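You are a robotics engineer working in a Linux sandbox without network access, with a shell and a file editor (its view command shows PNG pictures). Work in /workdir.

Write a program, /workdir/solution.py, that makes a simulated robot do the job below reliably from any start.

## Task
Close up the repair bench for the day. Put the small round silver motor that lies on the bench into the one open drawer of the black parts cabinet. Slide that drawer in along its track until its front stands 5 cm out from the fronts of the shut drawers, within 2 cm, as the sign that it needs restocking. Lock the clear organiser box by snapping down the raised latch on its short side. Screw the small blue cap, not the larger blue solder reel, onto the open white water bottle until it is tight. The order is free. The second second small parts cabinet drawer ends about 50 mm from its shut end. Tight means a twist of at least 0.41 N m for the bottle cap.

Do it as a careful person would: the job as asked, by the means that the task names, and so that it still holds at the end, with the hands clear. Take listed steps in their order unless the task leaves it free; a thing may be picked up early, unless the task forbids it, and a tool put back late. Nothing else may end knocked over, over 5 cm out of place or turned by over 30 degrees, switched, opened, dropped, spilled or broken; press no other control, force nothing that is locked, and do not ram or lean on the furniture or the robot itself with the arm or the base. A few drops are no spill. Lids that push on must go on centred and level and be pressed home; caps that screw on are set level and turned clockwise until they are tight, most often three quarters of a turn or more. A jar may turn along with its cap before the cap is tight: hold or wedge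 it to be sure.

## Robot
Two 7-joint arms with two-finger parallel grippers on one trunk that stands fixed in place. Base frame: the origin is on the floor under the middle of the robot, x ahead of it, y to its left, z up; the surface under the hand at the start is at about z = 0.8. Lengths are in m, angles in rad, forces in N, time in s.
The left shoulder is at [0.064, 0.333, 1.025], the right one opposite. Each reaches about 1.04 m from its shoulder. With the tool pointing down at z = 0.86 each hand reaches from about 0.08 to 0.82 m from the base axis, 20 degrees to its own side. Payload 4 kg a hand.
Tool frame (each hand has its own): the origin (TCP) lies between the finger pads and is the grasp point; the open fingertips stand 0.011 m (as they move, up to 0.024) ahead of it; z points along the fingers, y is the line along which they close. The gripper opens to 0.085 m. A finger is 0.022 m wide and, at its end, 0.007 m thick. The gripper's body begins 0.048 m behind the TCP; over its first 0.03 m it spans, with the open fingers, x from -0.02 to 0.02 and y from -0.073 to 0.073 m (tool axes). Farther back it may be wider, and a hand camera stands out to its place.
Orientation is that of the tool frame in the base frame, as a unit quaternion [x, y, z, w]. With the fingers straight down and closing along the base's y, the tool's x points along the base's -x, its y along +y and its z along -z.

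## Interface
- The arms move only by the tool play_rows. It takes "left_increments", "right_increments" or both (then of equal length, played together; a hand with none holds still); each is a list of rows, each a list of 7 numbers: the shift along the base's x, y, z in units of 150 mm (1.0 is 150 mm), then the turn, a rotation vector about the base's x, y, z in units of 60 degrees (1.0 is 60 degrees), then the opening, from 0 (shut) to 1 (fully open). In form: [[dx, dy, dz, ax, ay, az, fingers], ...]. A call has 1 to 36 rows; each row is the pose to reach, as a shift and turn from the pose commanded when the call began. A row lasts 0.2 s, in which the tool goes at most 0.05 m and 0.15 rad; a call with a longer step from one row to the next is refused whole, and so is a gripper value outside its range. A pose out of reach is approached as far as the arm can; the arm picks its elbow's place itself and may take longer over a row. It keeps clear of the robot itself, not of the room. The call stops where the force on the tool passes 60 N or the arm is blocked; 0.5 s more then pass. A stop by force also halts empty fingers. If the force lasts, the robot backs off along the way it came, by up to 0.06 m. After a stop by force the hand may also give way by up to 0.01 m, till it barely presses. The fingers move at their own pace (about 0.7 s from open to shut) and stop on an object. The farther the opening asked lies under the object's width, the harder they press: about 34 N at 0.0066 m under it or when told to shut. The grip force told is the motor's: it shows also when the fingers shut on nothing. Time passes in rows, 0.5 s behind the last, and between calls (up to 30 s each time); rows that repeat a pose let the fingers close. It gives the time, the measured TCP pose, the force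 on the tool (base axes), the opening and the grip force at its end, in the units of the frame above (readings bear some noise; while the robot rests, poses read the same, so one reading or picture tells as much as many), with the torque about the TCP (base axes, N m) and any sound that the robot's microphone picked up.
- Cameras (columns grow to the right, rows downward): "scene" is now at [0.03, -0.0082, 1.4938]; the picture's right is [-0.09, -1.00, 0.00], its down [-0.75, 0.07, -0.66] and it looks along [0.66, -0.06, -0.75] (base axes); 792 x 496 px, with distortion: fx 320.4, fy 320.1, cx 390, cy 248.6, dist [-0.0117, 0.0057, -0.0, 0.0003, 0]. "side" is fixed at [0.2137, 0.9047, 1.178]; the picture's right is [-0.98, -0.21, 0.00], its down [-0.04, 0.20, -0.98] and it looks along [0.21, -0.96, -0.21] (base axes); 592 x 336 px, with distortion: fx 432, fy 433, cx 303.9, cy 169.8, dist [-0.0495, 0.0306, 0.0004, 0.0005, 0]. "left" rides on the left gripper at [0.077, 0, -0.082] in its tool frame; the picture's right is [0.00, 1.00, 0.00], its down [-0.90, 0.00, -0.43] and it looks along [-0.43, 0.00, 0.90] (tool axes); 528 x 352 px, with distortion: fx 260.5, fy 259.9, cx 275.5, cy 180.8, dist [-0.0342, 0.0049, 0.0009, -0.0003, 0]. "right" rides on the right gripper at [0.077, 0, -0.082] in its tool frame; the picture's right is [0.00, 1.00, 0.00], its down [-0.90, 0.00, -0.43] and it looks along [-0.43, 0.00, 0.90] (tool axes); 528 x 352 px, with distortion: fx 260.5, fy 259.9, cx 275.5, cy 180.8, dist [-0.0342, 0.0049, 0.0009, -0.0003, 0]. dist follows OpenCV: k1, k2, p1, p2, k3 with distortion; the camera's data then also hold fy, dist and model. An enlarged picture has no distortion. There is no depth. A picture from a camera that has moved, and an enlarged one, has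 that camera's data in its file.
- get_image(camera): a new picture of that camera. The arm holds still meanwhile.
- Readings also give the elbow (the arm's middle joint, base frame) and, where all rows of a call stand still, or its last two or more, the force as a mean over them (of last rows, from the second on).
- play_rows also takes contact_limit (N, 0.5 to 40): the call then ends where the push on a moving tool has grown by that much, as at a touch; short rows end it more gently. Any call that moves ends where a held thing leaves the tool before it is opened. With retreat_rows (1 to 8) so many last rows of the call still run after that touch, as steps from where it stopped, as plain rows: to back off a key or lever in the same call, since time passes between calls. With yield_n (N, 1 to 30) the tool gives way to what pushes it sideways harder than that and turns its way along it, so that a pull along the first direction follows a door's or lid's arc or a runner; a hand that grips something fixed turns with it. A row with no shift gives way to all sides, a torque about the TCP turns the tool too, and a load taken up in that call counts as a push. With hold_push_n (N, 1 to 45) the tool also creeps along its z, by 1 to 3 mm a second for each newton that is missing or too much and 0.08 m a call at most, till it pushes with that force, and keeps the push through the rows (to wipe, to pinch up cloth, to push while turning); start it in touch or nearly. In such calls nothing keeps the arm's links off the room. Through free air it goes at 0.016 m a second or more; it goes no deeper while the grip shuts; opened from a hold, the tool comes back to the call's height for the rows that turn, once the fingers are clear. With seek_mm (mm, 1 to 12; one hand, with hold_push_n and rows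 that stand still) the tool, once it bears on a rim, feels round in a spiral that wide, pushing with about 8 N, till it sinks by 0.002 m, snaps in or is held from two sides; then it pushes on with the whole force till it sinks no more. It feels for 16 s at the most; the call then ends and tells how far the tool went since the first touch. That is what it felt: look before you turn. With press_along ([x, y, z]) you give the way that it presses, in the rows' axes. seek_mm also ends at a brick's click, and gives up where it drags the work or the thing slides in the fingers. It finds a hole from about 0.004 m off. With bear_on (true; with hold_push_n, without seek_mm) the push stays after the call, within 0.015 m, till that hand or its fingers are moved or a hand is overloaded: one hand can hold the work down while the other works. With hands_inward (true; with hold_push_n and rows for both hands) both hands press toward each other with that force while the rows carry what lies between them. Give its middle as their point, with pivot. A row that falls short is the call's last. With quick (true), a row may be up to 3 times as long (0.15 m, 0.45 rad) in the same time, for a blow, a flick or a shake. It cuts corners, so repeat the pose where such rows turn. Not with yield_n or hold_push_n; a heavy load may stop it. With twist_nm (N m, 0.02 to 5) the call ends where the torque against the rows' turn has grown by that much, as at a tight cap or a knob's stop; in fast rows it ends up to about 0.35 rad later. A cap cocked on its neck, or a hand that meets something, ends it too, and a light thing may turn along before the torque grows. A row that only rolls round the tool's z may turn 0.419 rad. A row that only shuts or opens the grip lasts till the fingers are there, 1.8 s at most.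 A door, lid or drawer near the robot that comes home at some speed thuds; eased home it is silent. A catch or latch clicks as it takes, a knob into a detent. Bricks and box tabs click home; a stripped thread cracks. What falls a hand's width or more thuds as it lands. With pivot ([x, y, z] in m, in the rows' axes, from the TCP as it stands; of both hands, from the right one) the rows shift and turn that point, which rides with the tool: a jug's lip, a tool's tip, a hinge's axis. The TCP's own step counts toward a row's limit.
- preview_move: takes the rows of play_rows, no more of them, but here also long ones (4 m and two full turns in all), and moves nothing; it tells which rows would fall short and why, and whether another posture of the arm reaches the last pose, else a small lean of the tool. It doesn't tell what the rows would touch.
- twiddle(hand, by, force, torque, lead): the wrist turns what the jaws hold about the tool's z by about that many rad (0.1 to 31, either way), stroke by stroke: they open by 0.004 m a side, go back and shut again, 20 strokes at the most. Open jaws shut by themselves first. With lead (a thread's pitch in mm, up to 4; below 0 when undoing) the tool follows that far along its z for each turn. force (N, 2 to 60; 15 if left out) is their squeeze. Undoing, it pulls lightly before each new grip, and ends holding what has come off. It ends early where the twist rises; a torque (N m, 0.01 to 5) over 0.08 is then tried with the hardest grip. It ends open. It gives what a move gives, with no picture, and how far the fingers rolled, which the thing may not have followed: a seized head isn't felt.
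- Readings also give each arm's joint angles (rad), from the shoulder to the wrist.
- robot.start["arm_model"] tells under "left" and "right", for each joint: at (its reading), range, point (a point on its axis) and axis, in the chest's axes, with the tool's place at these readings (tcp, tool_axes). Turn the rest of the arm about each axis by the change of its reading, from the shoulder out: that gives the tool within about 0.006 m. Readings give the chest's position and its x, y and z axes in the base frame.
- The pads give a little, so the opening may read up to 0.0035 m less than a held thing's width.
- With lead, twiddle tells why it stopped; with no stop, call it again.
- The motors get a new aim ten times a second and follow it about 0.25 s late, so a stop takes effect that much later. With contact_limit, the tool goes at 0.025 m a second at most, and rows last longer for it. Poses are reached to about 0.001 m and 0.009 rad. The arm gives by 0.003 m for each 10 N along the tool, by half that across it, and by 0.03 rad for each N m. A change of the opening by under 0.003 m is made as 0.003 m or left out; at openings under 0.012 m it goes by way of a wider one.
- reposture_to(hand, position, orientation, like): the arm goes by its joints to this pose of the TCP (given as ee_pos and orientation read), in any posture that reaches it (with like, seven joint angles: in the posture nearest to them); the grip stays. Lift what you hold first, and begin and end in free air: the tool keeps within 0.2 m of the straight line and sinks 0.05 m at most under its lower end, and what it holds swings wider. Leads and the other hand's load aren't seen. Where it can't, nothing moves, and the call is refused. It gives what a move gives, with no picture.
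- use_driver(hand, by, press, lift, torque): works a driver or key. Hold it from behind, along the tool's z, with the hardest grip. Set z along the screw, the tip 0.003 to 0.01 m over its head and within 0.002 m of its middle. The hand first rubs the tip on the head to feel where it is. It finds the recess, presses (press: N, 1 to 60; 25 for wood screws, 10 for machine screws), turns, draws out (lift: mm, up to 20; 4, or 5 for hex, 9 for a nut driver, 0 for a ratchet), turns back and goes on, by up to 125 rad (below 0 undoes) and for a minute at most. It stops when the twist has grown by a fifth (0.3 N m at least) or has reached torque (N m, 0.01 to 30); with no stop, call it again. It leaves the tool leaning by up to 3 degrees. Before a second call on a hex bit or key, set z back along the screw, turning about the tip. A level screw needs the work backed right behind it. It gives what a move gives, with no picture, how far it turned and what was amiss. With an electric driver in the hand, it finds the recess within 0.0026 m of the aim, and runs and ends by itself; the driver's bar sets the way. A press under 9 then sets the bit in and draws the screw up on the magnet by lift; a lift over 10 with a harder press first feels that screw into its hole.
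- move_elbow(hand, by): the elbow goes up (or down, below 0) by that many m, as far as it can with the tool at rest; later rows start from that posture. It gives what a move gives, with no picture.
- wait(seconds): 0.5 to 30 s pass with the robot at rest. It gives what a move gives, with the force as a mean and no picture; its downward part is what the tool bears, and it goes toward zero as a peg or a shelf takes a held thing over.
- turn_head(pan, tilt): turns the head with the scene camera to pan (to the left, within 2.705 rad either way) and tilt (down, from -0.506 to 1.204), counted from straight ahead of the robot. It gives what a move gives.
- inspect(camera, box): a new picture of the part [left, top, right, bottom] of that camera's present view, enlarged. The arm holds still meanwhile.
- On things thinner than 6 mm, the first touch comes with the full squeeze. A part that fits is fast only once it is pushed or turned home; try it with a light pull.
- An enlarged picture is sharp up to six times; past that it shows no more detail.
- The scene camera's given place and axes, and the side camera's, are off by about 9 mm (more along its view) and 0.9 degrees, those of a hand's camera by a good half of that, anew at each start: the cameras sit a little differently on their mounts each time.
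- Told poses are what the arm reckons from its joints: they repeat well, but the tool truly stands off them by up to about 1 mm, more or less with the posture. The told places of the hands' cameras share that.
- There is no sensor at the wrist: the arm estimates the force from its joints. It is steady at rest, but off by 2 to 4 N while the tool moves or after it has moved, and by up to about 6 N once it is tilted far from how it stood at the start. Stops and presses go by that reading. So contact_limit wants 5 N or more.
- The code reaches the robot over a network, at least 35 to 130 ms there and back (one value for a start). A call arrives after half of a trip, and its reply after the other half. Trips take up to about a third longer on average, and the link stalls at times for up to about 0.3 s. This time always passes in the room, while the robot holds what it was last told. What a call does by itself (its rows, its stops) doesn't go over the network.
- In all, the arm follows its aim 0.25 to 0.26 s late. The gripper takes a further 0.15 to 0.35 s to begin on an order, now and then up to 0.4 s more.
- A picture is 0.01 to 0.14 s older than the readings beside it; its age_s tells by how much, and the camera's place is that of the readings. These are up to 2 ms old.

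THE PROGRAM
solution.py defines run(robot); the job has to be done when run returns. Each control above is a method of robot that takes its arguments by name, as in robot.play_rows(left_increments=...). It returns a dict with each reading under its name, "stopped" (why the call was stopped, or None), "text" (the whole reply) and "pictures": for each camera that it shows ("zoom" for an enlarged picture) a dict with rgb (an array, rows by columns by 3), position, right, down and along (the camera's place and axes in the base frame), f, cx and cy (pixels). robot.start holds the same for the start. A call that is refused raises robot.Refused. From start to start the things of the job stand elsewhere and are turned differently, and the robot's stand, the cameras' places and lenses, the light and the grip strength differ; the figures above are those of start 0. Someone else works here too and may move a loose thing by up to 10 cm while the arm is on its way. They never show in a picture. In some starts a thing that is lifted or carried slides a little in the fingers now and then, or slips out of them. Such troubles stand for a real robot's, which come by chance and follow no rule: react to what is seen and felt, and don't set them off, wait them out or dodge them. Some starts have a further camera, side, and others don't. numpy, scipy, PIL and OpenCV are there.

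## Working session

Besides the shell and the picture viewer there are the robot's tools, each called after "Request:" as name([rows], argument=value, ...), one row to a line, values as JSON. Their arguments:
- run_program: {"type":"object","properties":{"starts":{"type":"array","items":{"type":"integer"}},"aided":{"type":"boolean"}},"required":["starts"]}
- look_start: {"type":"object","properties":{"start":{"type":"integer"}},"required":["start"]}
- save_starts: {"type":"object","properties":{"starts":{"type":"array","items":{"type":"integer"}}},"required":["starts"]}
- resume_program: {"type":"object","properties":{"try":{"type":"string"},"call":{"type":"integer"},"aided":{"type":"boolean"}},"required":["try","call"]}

Start 0 reads:
time: 0.0
left_ee_pos: [0.3222, 0.1937, 1.2059]
left_orientation: [0.0, 1.0, 0.0, 0.0]
left_wrist_force: [0.0, 0.0, 0.0]
left_wrist_torque: [0.0, 0.0, 0.0]
left_gripper_width: 0.0853
left_grasp_force: 0.1
left_joint angles: [0.956, -0.042, 0.456, 1.384, 0.019, 1.796, 2.644]
left_elbow: [0.0561, 0.346, 1.445]
right_ee_pos: [0.364, -0.0944, 1.2384]
right_orientation: [0.001, 1.0, 0.0, 0.0]
right_wrist_force: [0.0, 0.0, 0.0]
right_wrist_torque: [0.0, 0.0, 0.0]
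right_gripper_width: 0.0853
right_grasp_force: 0.0
right_joint angles: [0.613, 0.222, -0.063, 0.984, 0.014, 1.937, 2.471]
right_elbow: [0.1378, -0.2821, 1.4352]
chest position: [0.0, 0.0, 1.0249]
chest axes: [[1.0, -0.0002, 0.0], [0.0002, 1.0, 0.0], [0.0, 0.0, 1.0]]
head pan, tilt: [-0.094, 0.852]
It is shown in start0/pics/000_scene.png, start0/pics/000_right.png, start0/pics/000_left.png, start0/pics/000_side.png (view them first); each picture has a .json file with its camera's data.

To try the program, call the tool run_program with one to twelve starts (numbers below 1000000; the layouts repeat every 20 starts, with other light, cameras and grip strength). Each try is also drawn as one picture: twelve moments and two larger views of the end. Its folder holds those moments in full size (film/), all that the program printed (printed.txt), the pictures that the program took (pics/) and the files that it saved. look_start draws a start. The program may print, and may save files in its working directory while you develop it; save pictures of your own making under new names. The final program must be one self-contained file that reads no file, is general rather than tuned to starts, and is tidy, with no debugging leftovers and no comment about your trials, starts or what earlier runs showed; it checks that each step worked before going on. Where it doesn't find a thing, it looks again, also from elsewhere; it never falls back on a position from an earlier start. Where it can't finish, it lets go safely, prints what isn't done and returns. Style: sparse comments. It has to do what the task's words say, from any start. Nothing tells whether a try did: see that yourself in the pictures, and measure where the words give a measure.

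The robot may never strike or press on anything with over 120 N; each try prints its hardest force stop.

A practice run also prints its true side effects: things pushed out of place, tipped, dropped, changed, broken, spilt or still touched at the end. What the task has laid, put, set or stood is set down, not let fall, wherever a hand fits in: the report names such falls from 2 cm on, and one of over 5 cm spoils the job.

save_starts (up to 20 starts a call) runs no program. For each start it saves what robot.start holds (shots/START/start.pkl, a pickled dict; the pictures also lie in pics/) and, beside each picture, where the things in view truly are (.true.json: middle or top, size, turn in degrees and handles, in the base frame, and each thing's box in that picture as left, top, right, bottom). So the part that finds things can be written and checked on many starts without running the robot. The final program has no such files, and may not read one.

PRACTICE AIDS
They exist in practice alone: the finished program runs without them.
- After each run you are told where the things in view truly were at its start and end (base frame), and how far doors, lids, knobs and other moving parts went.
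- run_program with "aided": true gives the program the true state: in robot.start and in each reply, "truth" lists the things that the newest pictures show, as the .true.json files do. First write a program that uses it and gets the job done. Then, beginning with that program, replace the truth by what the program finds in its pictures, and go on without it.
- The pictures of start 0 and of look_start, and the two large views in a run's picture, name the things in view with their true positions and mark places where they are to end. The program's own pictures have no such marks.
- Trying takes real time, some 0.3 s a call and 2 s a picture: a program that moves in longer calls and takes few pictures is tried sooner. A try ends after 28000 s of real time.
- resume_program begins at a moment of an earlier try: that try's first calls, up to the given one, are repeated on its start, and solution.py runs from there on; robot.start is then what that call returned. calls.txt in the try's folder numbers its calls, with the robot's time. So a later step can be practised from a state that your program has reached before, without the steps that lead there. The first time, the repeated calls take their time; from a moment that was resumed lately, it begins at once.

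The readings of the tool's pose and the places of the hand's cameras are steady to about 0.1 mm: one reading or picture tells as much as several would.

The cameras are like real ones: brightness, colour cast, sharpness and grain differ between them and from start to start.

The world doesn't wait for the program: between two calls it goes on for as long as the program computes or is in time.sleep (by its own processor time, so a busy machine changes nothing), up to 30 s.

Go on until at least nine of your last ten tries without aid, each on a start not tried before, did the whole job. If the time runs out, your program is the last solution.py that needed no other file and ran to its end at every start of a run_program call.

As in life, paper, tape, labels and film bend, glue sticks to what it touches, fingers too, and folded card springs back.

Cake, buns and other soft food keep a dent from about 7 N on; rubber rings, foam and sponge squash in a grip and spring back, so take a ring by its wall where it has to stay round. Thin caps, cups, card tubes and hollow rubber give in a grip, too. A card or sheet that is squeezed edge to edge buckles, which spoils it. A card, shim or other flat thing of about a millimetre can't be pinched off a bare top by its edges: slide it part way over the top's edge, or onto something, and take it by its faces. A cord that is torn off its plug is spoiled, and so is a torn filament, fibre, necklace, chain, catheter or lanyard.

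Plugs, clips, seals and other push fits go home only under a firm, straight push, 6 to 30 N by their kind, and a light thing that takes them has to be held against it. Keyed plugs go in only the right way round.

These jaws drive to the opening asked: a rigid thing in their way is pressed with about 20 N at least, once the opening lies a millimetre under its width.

```bash
cd /workdir; ls -laR . | head -50; cat start0/pics/*.json; nproc; python3 -c "import cv2, scipy, numpy; print(cv2.__version__, scipy.__version__, numpy.__version__)"; pip list 2>/dev/null
```

```text
.:
total 16
drwxr-xr-x  4 agent agent 4096 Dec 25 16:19 .
drwxr-xr-x 22 root  root  4096 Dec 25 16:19 ..
drwxr-xr-x  2 agent agent 4096 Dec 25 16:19 pics
drwxr-xr-x  3 agent agent 4096 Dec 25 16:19 start0

./pics:
total 8
drwxr-xr-x 2 agent agent 4096 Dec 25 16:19 .
drwxr-xr-x 4 agent agent 4096 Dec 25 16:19 ..

./start0:
total 12
drwxr-xr-x 3 agent agent 4096 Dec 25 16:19 .
drwxr-xr-x 4 agent agent 4096 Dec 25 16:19 ..
drwxr-xr-x 2 agent agent 4096 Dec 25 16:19 pics

./start0/pics:
total 1244
drwxr-xr-x 2 agent agent   4096 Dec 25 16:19 .
drwxr-xr-x 3 agent agent   4096 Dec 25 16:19 ..
-rw-r--r-- 1 agent agent    276 Jan  1  1970 000_left.json
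-rw-r--r-- 1 agent agent 256647 Jan  1  1970 000_left.png
-rw-r--r-- 1 agent agent    277 Jan  1  1970 000_right.json
-rw-r--r-- 1 agent agent 249511 Jan  1  1970 000_right.png
-rw-r--r-- 1 agent agent    274 Jan  1  1970 000_scene.json
-rw-r--r-- 1 agent agent 491528 Jan  1  1970 000_scene.png
-rw-r--r-- 1 agent agent    276 Jan  1  1970 000_side.json
-rw-r--r-- 1 agent agent 242834 Jan  1  1970 000_side.png
{"position": [0.2448, 0.1934, 1.2865], "right": [0.0023, 1.0, -0.0002], "down": [0.9027, -0.0019, 0.4302], "along": [0.4302, -0.0011, -0.9027], "f": 260.5, "cx": 275.5, "cy": 180.8, "fy": 259.9, "dist": [-0.0342, 0.0049, 0.0009, -0.0003, 0], "model": "radial", "age_s": 0.037}{"position": [0.2881, -0.0942, 1.3193], "right": [0.0028, 1.0, -0.0002], "down": [0.9031, -0.0025, 0.4295], "along": [0.4295, -0.0014, -0.9031], "f": 260.5, "cx": 275.5, "cy": 180.8, "fy": 259.9, "dist": [-0.0342, 0.0049, 0.0009, -0.0003, 0], "model": "radial", "age_s": 0.049}{"position": [0.03, -0.0082, 1.4938], "right": [-0.0946, -0.9955, 0.0], "down": [-0.7494, 0.0712, -0.6583], "along": [0.6553, -0.0623, -0.7528], "f": 320.4, "cx": 390.0, "cy": 248.6, "fy": 320.1, "dist": [-0.0117, 0.0057, -0.0, 0.0003, 0], "model": "radial", "age_s": 0.025}{"position": [0.2137, 0.9047, 1.178], "right": [-0.9768, -0.2142, 0.0], "down": [-0.0444, 0.2027, -0.9782], "along": [0.2095, -0.9555, -0.2075], "f": 432.0, "cx": 303.9, "cy": 169.8, "fy": 433.0, "dist": [-0.0495, 0.0306, 0.0004, 0.0005, 0], "model": "radial", "age_s": 0.059}2
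4.12.0 1.16.1 2.3.5
```

View /workdir/start0/pics/000_scene.png

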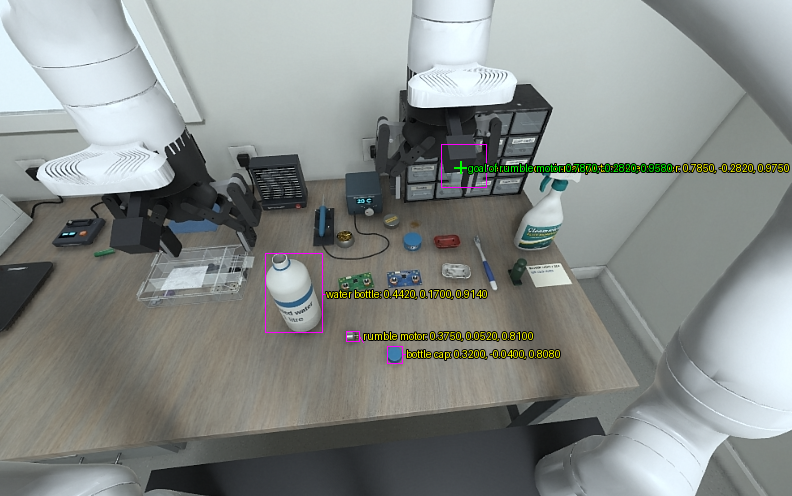

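View /workdir/start0/pics/000_right.png

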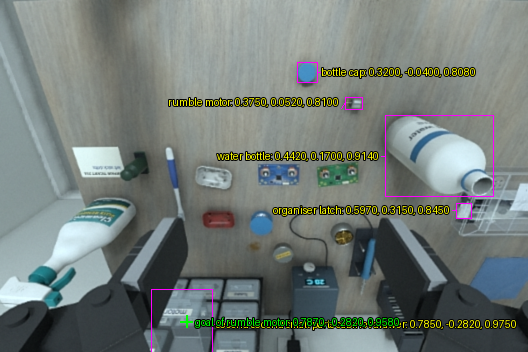

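View /workdir/start0/pics/000_left.png

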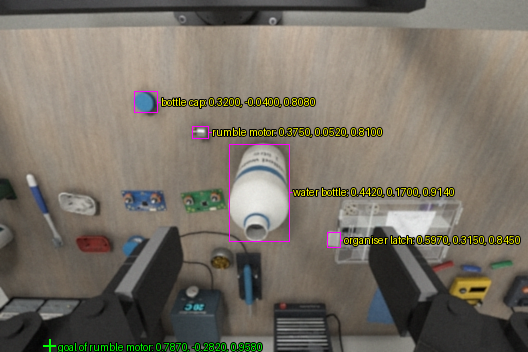

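View /workdir/start0/pics/000_side.png

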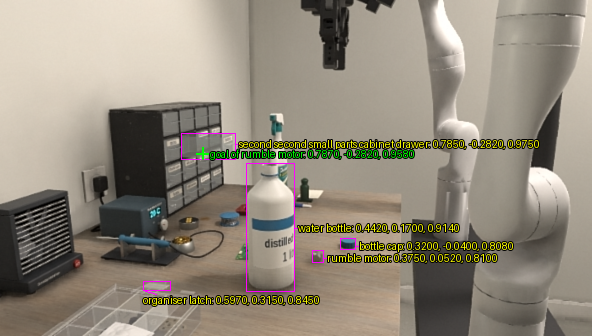

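Request:
save_starts(starts=[0,1,2,3,4,5,6,7,8,9,10,11,12,13,14,15,16,17,18,19])

```text
shots/0: start.pkl, pics/000_scene.true.json, pics/000_right.true.json, pics/000_left.true.json, pics/000_side.true.json
shots/1: start.pkl, pics/000_scene.true.json, pics/000_right.true.json, pics/000_left.true.json, pics/000_side.true.json
shots/2: start.pkl, pics/000_scene.true.json, pics/000_right.true.json, pics/000_left.true.json, pics/000_side.true.json
shots/3: start.pkl, pics/000_scene.true.json, pics/000_right.true.json, pics/000_left.true.json, pics/000_side.true.json
shots/4: start.pkl, pics/000_scene.true.json, pics/000_right.true.json, pics/000_left.true.json, pics/000_side.true.json
shots/5: start.pkl, pics/000_scene.true.json, pics/000_right.true.json, pics/000_left.true.json, pics/000_side.true.json
shots/6: start.pkl, pics/000_scene.true.json, pics/000_right.true.json, pics/000_left.true.json, pics/000_side.true.json
shots/7: start.pkl, pics/000_scene.true.json, pics/000_right.true.json, pics/000_left.true.json, pics/000_side.true.json
shots/8: start.pkl, pics/000_scene.true.json, pics/000_right.true.json, pics/000_left.true.json, pics/000_side.true.json
shots/9: start.pkl, pics/000_scene.true.json, pics/000_right.true.json, pics/000_left.true.json, pics/000_side.true.json
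shots/10: start.pkl, pics/000_scene.true.json, pics/000_right.true.json, pics/000_left.true.json, pics/000_side.true.json
shots/11: start.pkl, pics/000_scene.true.json, pics/000_right.true.json, pics/000_left.true.json, pics/000_side.true.json
shots/12: start.pkl, pics/000_scene.true.json, pics/000_right.true.json, pics/000_left.true.json, pics/000_side.true.json
shots/13: start.pkl, pics/000_scene.true.json, pics/000_right.true.json, pics/000_left.true.json, pics/000_side.true.json
shots/14: start.pkl, pics/000_scene.true.json, pics/000_right.true.json, pics/000_left.true.json, pics/000_side.true.json
shots/15: start.pkl, pics/000_scene.true.json, pics/000_right.true.json, pics/000_left.true.json, pics/000_side.true.json
shots/16: start.pkl, pics/000_scene.true.json, pics/000_right.true.json, pics/000_left.true.json, pics/000_side.true.json
shots/17: start.pkl, pics/000_scene.true.json, pics/000_right.true.json, pics/000_left.true.json, pics/000_side.true.json
shots/18: start.pkl, pics/000_scene.true.json, pics/000_right.true.json, pics/000_left.true.json, pics/000_side.true.json
shots/19: start.pkl, pics/000_scene.true.json, pics/000_right.true.json, pics/000_left.true.json, pics/000_side.true.json
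```

```bash
cd /workdir; ls shots/0 shots/0/pics; for f in shots/0/pics/*.true.json; do echo $f; cat $f; echo; done; python3 -c "
import pickle
d=pickle.load(open('shots/0/start.pkl','rb'))
for k,v in d.items():
    if k=='pictures':
        for c,p in v.items(): print(c,{a:(b if a!='rgb' else b.shape) for a,b in p.items()})
    else: print(k,':',v)
"
```

```text
shots/0:
pics
start.pkl

shots/0/pics:
000_left.json
000_left.png
000_left.true.json
000_right.json
000_right.png
000_right.true.json
000_scene.json
000_scene.png
000_scene.true.json
000_side.json
000_side.png
000_side.true.json
shots/0/pics/000_left.true.json
{"time_s": 0.0, "things": [{"name": "rumble motor", "centre": [0.375, 0.052, 0.81], "size": [0.028, 0.02, 0.02], "yaw": -94.0, "tilt": 0, "foot_top_z": [0.8, 0.82], "box": [192, 126, 208, 138]}, {"name": "second second small parts cabinet drawer inside", "top": [0.787, -0.282, 0.958], "size": [0.083, 0.145], "yaw": -90.0}, {"name": "second second small parts cabinet drawer", "centre": [0.785, -0.282, 0.975], "handles": [[0.702, -0.282, 0.99]], "moves": "slides", "axis": [-1.0, 0.0, 0.0], "now": 0.1248, "shut_open": [0.0, 0.125]}, {"name": "organiser latch", "centre": [0.597, 0.315, 0.845], "handles": [[0.597, 0.306, 0.847]], "moves": "turns", "axis": [-1.0, 0.0, 0.0], "pivot": [0.597, 0.328, 0.846], "now": 80.0, "shut_open": [0.0, 80.0], "box": [327, 232, 340, 247]}, {"name": "water bottle", "centre": [0.442, 0.17, 0.914], "size": [0.086, 0.086, 0.228], "yaw": -103.0, "tilt": 0, "foot_top_z": [0.8, 1.028], "box": [229, 144, 289, 241]}, {"name": "bottle cap", "centre": [0.32, -0.04, 0.808], "size": [0.034, 0.034, 0.016], "yaw": -90.0, "tilt": 0, "foot_top_z": [0.8, 0.816], "box": [134, 91, 157, 112]}]}
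shots/0/pics/000_right.true.json
{"time_s": 0.0, "things": [{"name": "rumble motor", "centre": [0.375, 0.052, 0.81], "size": [0.028, 0.02, 0.02], "yaw": -94.0, "tilt": 0, "foot_top_z": [0.8, 0.82], "box": [345, 97, 362, 109]}, {"name": "second second small parts cabinet drawer inside", "top": [0.787, -0.282, 0.958], "size": [0.083, 0.145], "yaw": -90.0}, {"name": "second second small parts cabinet drawer", "centre": [0.785, -0.282, 0.975], "handles": [[0.702, -0.282, 0.99]], "moves": "slides", "axis": [-1.0, 0.0, 0.0], "now": 0.1248, "shut_open": [0.0, 0.125], "box": [151, 289, 212, 361]}, {"name": "organiser latch", "centre": [0.597, 0.315, 0.845], "handles": [[0.597, 0.306, 0.847]], "moves": "turns", "axis": [-1.0, 0.0, 0.0], "pivot": [0.597, 0.328, 0.846], "now": 80.0, "shut_open": [0.0, 80.0], "box": [456, 203, 471, 218]}, {"name": "water bottle", "centre": [0.442, 0.17, 0.914], "size": [0.086, 0.086, 0.228], "yaw": -103.0, "tilt": 0, "foot_top_z": [0.8, 1.028], "box": [385, 115, 493, 196]}, {"name": "bottle cap", "centre": [0.32, -0.04, 0.808], "size": [0.034, 0.034, 0.016], "yaw": -90.0, "tilt": 0, "foot_top_z": [0.8, 0.816], "box": [297, 62, 317, 82]}]}
shots/0/pics/000_scene.true.json
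{"time_s": 0.0, "things": [{"name": "rumble motor", "centre": [0.375, 0.052, 0.81], "size": [0.028, 0.02, 0.02], "yaw": -94.0, "tilt": 0, "foot_top_z": [0.8, 0.82], "box": [346, 331, 359, 341]}, {"name": "second second small parts cabinet drawer inside", "top": [0.787, -0.282, 0.958], "size": [0.083, 0.145], "yaw": -90.0}, {"name": "second second small parts cabinet drawer", "centre": [0.785, -0.282, 0.975], "handles": [[0.702, -0.282, 0.99]], "moves": "slides", "axis": [-1.0, 0.0, 0.0], "now": 0.1248, "shut_open": [0.0, 0.125], "box": [441, 144, 486, 187]}, {"name": "organiser latch", "centre": [0.597, 0.315, 0.845], "handles": [[0.597, 0.306, 0.847]], "moves": "turns", "axis": [-1.0, 0.0, 0.0], "pivot": [0.597, 0.328, 0.846], "now": 80.0, "shut_open": [0.0, 80.0]}, {"name": "water bottle", "centre": [0.442, 0.17, 0.914], "size": [0.086, 0.086, 0.228], "yaw": -103.0, "tilt": 0, "foot_top_z": [0.8, 1.028], "box": [265, 253, 322, 332]}, {"name": "bottle cap", "centre": [0.32, -0.04, 0.808], "size": [0.034, 0.034, 0.016], "yaw": -90.0, "tilt": 0, "foot_top_z": [0.8, 0.816], "box": [387, 346, 402, 363]}]}
shots/0/pics/000_side.true.json
{"time_s": 0.0, "things": [{"name": "rumble motor", "centre": [0.375, 0.052, 0.81], "size": [0.028, 0.02, 0.02], "yaw": -94.0, "tilt": 0, "foot_top_z": [0.8, 0.82], "box": [312, 250, 323, 262]}, {"name": "second second small parts cabinet drawer inside", "top": [0.787, -0.282, 0.958], "size": [0.083, 0.145], "yaw": -90.0}, {"name": "second second small parts cabinet drawer", "centre": [0.785, -0.282, 0.975], "handles": [[0.702, -0.282, 0.99]], "moves": "slides", "axis": [-1.0, 0.0, 0.0], "now": 0.1248, "shut_open": [0.0, 0.125], "box": [181, 133, 235, 159]}, {"name": "organiser latch", "centre": [0.597, 0.315, 0.845], "handles": [[0.597, 0.306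, 0.847]], "moves": "turns", "axis": [-1.0, 0.0, 0.0], "pivot": [0.597, 0.328, 0.846], "now": 80.0, "shut_open": [0.0, 80.0], "box": [143, 281, 170, 290]}, {"name": "water bottle", "centre": [0.442, 0.17, 0.914], "size": [0.086, 0.086, 0.228], "yaw": -103.0, "tilt": 0, "foot_top_z": [0.8, 1.028], "box": [246, 163, 294, 291]}, {"name": "bottle cap", "centre": [0.32, -0.04, 0.808], "size": [0.034, 0.034, 0.016], "yaw": -90.0, "tilt": 0, "foot_top_z": [0.8, 0.816], "box": [340, 238, 355, 249]}]}
stopped : None
text : time: 0.0
left_ee_pos: [0.3222, 0.1937, 1.2059]
left_orientation: [0.0, 1.0, 0.0, 0.0]
left_wrist_force: [0.0, 0.0, 0.0]
left_wrist_torque: [0.0, 0.0, 0.0]
left_gripper_width: 0.0853
left_grasp_force: 0.1
left_joint angles: [0.956, -0.042, 0.456, 1.384, 0.019, 1.796, 2.644]
left_elbow: [0.0561, 0.346, 1.445]
right_ee_pos: [0.364, -0.0944, 1.2384]
right_orientation: [0.001, 1.0, 0.0, 0.0]
right_wrist_force: [0.0, 0.0, 0.0]
right_wrist_torque: [0.0, 0.0, 0.0]
right_gripper_width: 0.0853
right_grasp_force: 0.0
right_joint angles: [0.613, 0.222, -0.063, 0.984, 0.014, 1.937, 2.471]
right_elbow: [0.1378, -0.2821, 1.4352]
chest position: [0.0, 0.0, 1.0249]
chest axes: [[1.0, -0.0002, 0.0], [0.0002, 1.0, 0.0], [0.0, 0.0, 1.0]]
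head pan, tilt: [-0.094, 0.852]
time : 0.0
left_ee_pos : [0.3222, 0.1937, 1.2059]
left_orientation : [0.0, 1.0, 0.0, 0.0]
left_wrist_force : [0.0, 0.0, 0.0]
left_wrist_torque : [0.0, 0.0, 0.0]
left_gripper_width : 0.0853
left_grasp_force : 0.1
left_joint angles : [0.956, -0.042, 0.456, 1.384, 0.019, 1.796, 2.644]
left_elbow : [0.0561, 0.346, 1.445]
right_ee_pos : [0.364, -0.0944, 1.2384]
right_orientation : [0.001, 1.0, 0.0, 0.0]
right_wrist_force : [0.0, 0.0, 0.0]
right_wrist_torque : [0.0, 0.0, 0.0]
right_gripper_width : 0.0853
right_grasp_force : 0.0
right_joint angles : [0.613, 0.222, -0.063, 0.984, 0.014, 1.937, 2.471]
right_elbow : [0.1378, -0.2821, 1.4352]
chest position : [0.0, 0.0, 1.0249]
chest axes : [[1.0, -0.0002, 0.0], [0.0002, 1.0, 0.0], [0.0, 0.0, 1.0]]
head pan, tilt : [-0.094, 0.852]
scene {'position': array([ 0.03  , -0.0082,  1.4938]), 'right': array([-0.0946, -0.9955,  0.    ]), 'down': array([-0.7494,  0.0712, -0.6583]), 'along': array([ 0.6553, -0.0623, -0.7528]), 'f': 320.4, 'cx': 390.0, 'cy': 248.6, 'fy': 320.1, 'dist': array([-0.0117,  0.0057, -0.    ,  0.0003,  0.    ]), 'model': 'radial', 'age_s': 0.025, 'rgb': (496, 792, 3)}
right {'position': array([ 0.2881, -0.0942,  1.3193]), 'right': array([ 2.8e-03,  1.0e+00, -2.0e-04]), 'down': array([ 0.9031, -0.0025,  0.4295]), 'along': array([ 0.4295, -0.0014, -0.9031]), 'f': 260.5, 'cx': 275.5, 'cy': 180.8, 'fy': 259.9, 'dist': array([-0.0342,  0.0049,  0.0009, -0.0003,  0.    ]), 'model': 'radial', 'age_s': 0.049, 'rgb': (352, 528, 3)}
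left {'position': array([0.2448, 0.1934, 1.2865]), 'right': array([ 2.3e-03,  1.0e+00, -2.0e-04]), 'down': array([ 0.9027, -0.0019,  0.4302]), 'along': array([ 0.4302, -0.0011, -0.9027]), 'f': 260.5, 'cx': 275.5, 'cy': 180.8, 'fy': 259.9, 'dist': array([-0.0342,  0.0049,  0.0009, -0.0003,  0.    ]), 'model': 'radial', 'age_s': 0.037, 'rgb': (352, 528, 3)}
side {'position': array([0.2137, 0.9047, 1.178 ]), 'right': array([-0.9768, -0.2142,  0.    ]), 'down': array([-0.0444,  0.2027, -0.9782]), 'along': array([ 0.2095, -0.9555, -0.2075]), 'f': 432.0, 'cx': 303.9, 'cy': 169.8, 'fy': 433.0, 'dist': array([-0.0495,  0.0306,  0.0004,  0.0005,  0.    ]), 'model': 'radial', 'age_s': 0.059, 'rgb': (336, 592, 3)}
arm_model : {'left': {'at': [0.95609, -0.04224, 0.45483, 1.38422, 0.01937, 1.79559, 2.64487], 'range': [[-3.05433, 3.05433], [-2.19911, 2.19911], [-3.05433, 3.05433], [0.03491, 2.53073], [-3.05433, 3.05433], [-2.04204, 2.04204], [-3.05433, 3.05433]], 'point': [[0.06, 0.33, -0.1284], [0.0644, 0.3331, 0.0], [0.0645, 0.344, 0.2102], [0.0563, 0.3457, 0.4205], [0.2318, 0.2432, 0.467], [0.3225, 0.1938, 0.4906], [0.3224, 0.1937, 0.3232]], 'axis': [[0.0, 0.0, -1.0], [0.8169, 0.5767, 0.0], [-0.0243, 0.0345, 0.9991], [0.4807, 0.8767, -0.0186], [0.8568, -0.4651, 0.2227], [0.477, 0.8789, 0.0004], [0.0, 0.0004, -1.0]], 'slides': [False, False, False, False, False, False, False], 'tcp': [0.3224, 0.1937, 0.1811], 'tool_axes': [[-1.0, 0.0006, 0.0], [0.0006, 1.0, 0.0004], [0.0, 0.0004, -1.0]]}, 'right': {'at': [0.61296, 0.22078, -0.06266, 0.98489, 0.01414, 1.93662, 2.47139], 'range': [[-3.05433, 3.05433], [-2.19911, 2.19911], [-3.05433, 3.05433], [0.03491, 2.53073], [-3.05433, 3.05433], [-2.04204, 2.04204], [-3.05433, 3.05433]], 'point': [[0.06, -0.33, -0.1284], [0.0631, -0.3344, 0.0], [0.1045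, -0.3131, 0.2053], [0.1382, -0.2816, 0.4106], [0.2869, -0.1559, 0.4852], [0.3644, -0.0944, 0.5231], [0.3642, -0.0942, 0.3556]], 'axis': [[0.0, 0.0, 1.0], [-0.5753, 0.8179, 0.0], [-0.1792, -0.126, -0.9757], [-0.6242, 0.7811, 0.0137], [-0.7327, -0.5792, -0.3574], [-0.6203, 0.7843, 0.0006], [0.0007, -0.0002, 1.0]], 'slides': [False, False, False, False, False, False, False], 'tcp': [0.3641, -0.0942, 0.2136], 'tool_axes': [[-1.0, 0.0011, 0.0007], [0.0011, 1.0, 0.0002], [-0.0007, 0.0002, -1.0]]}}
```

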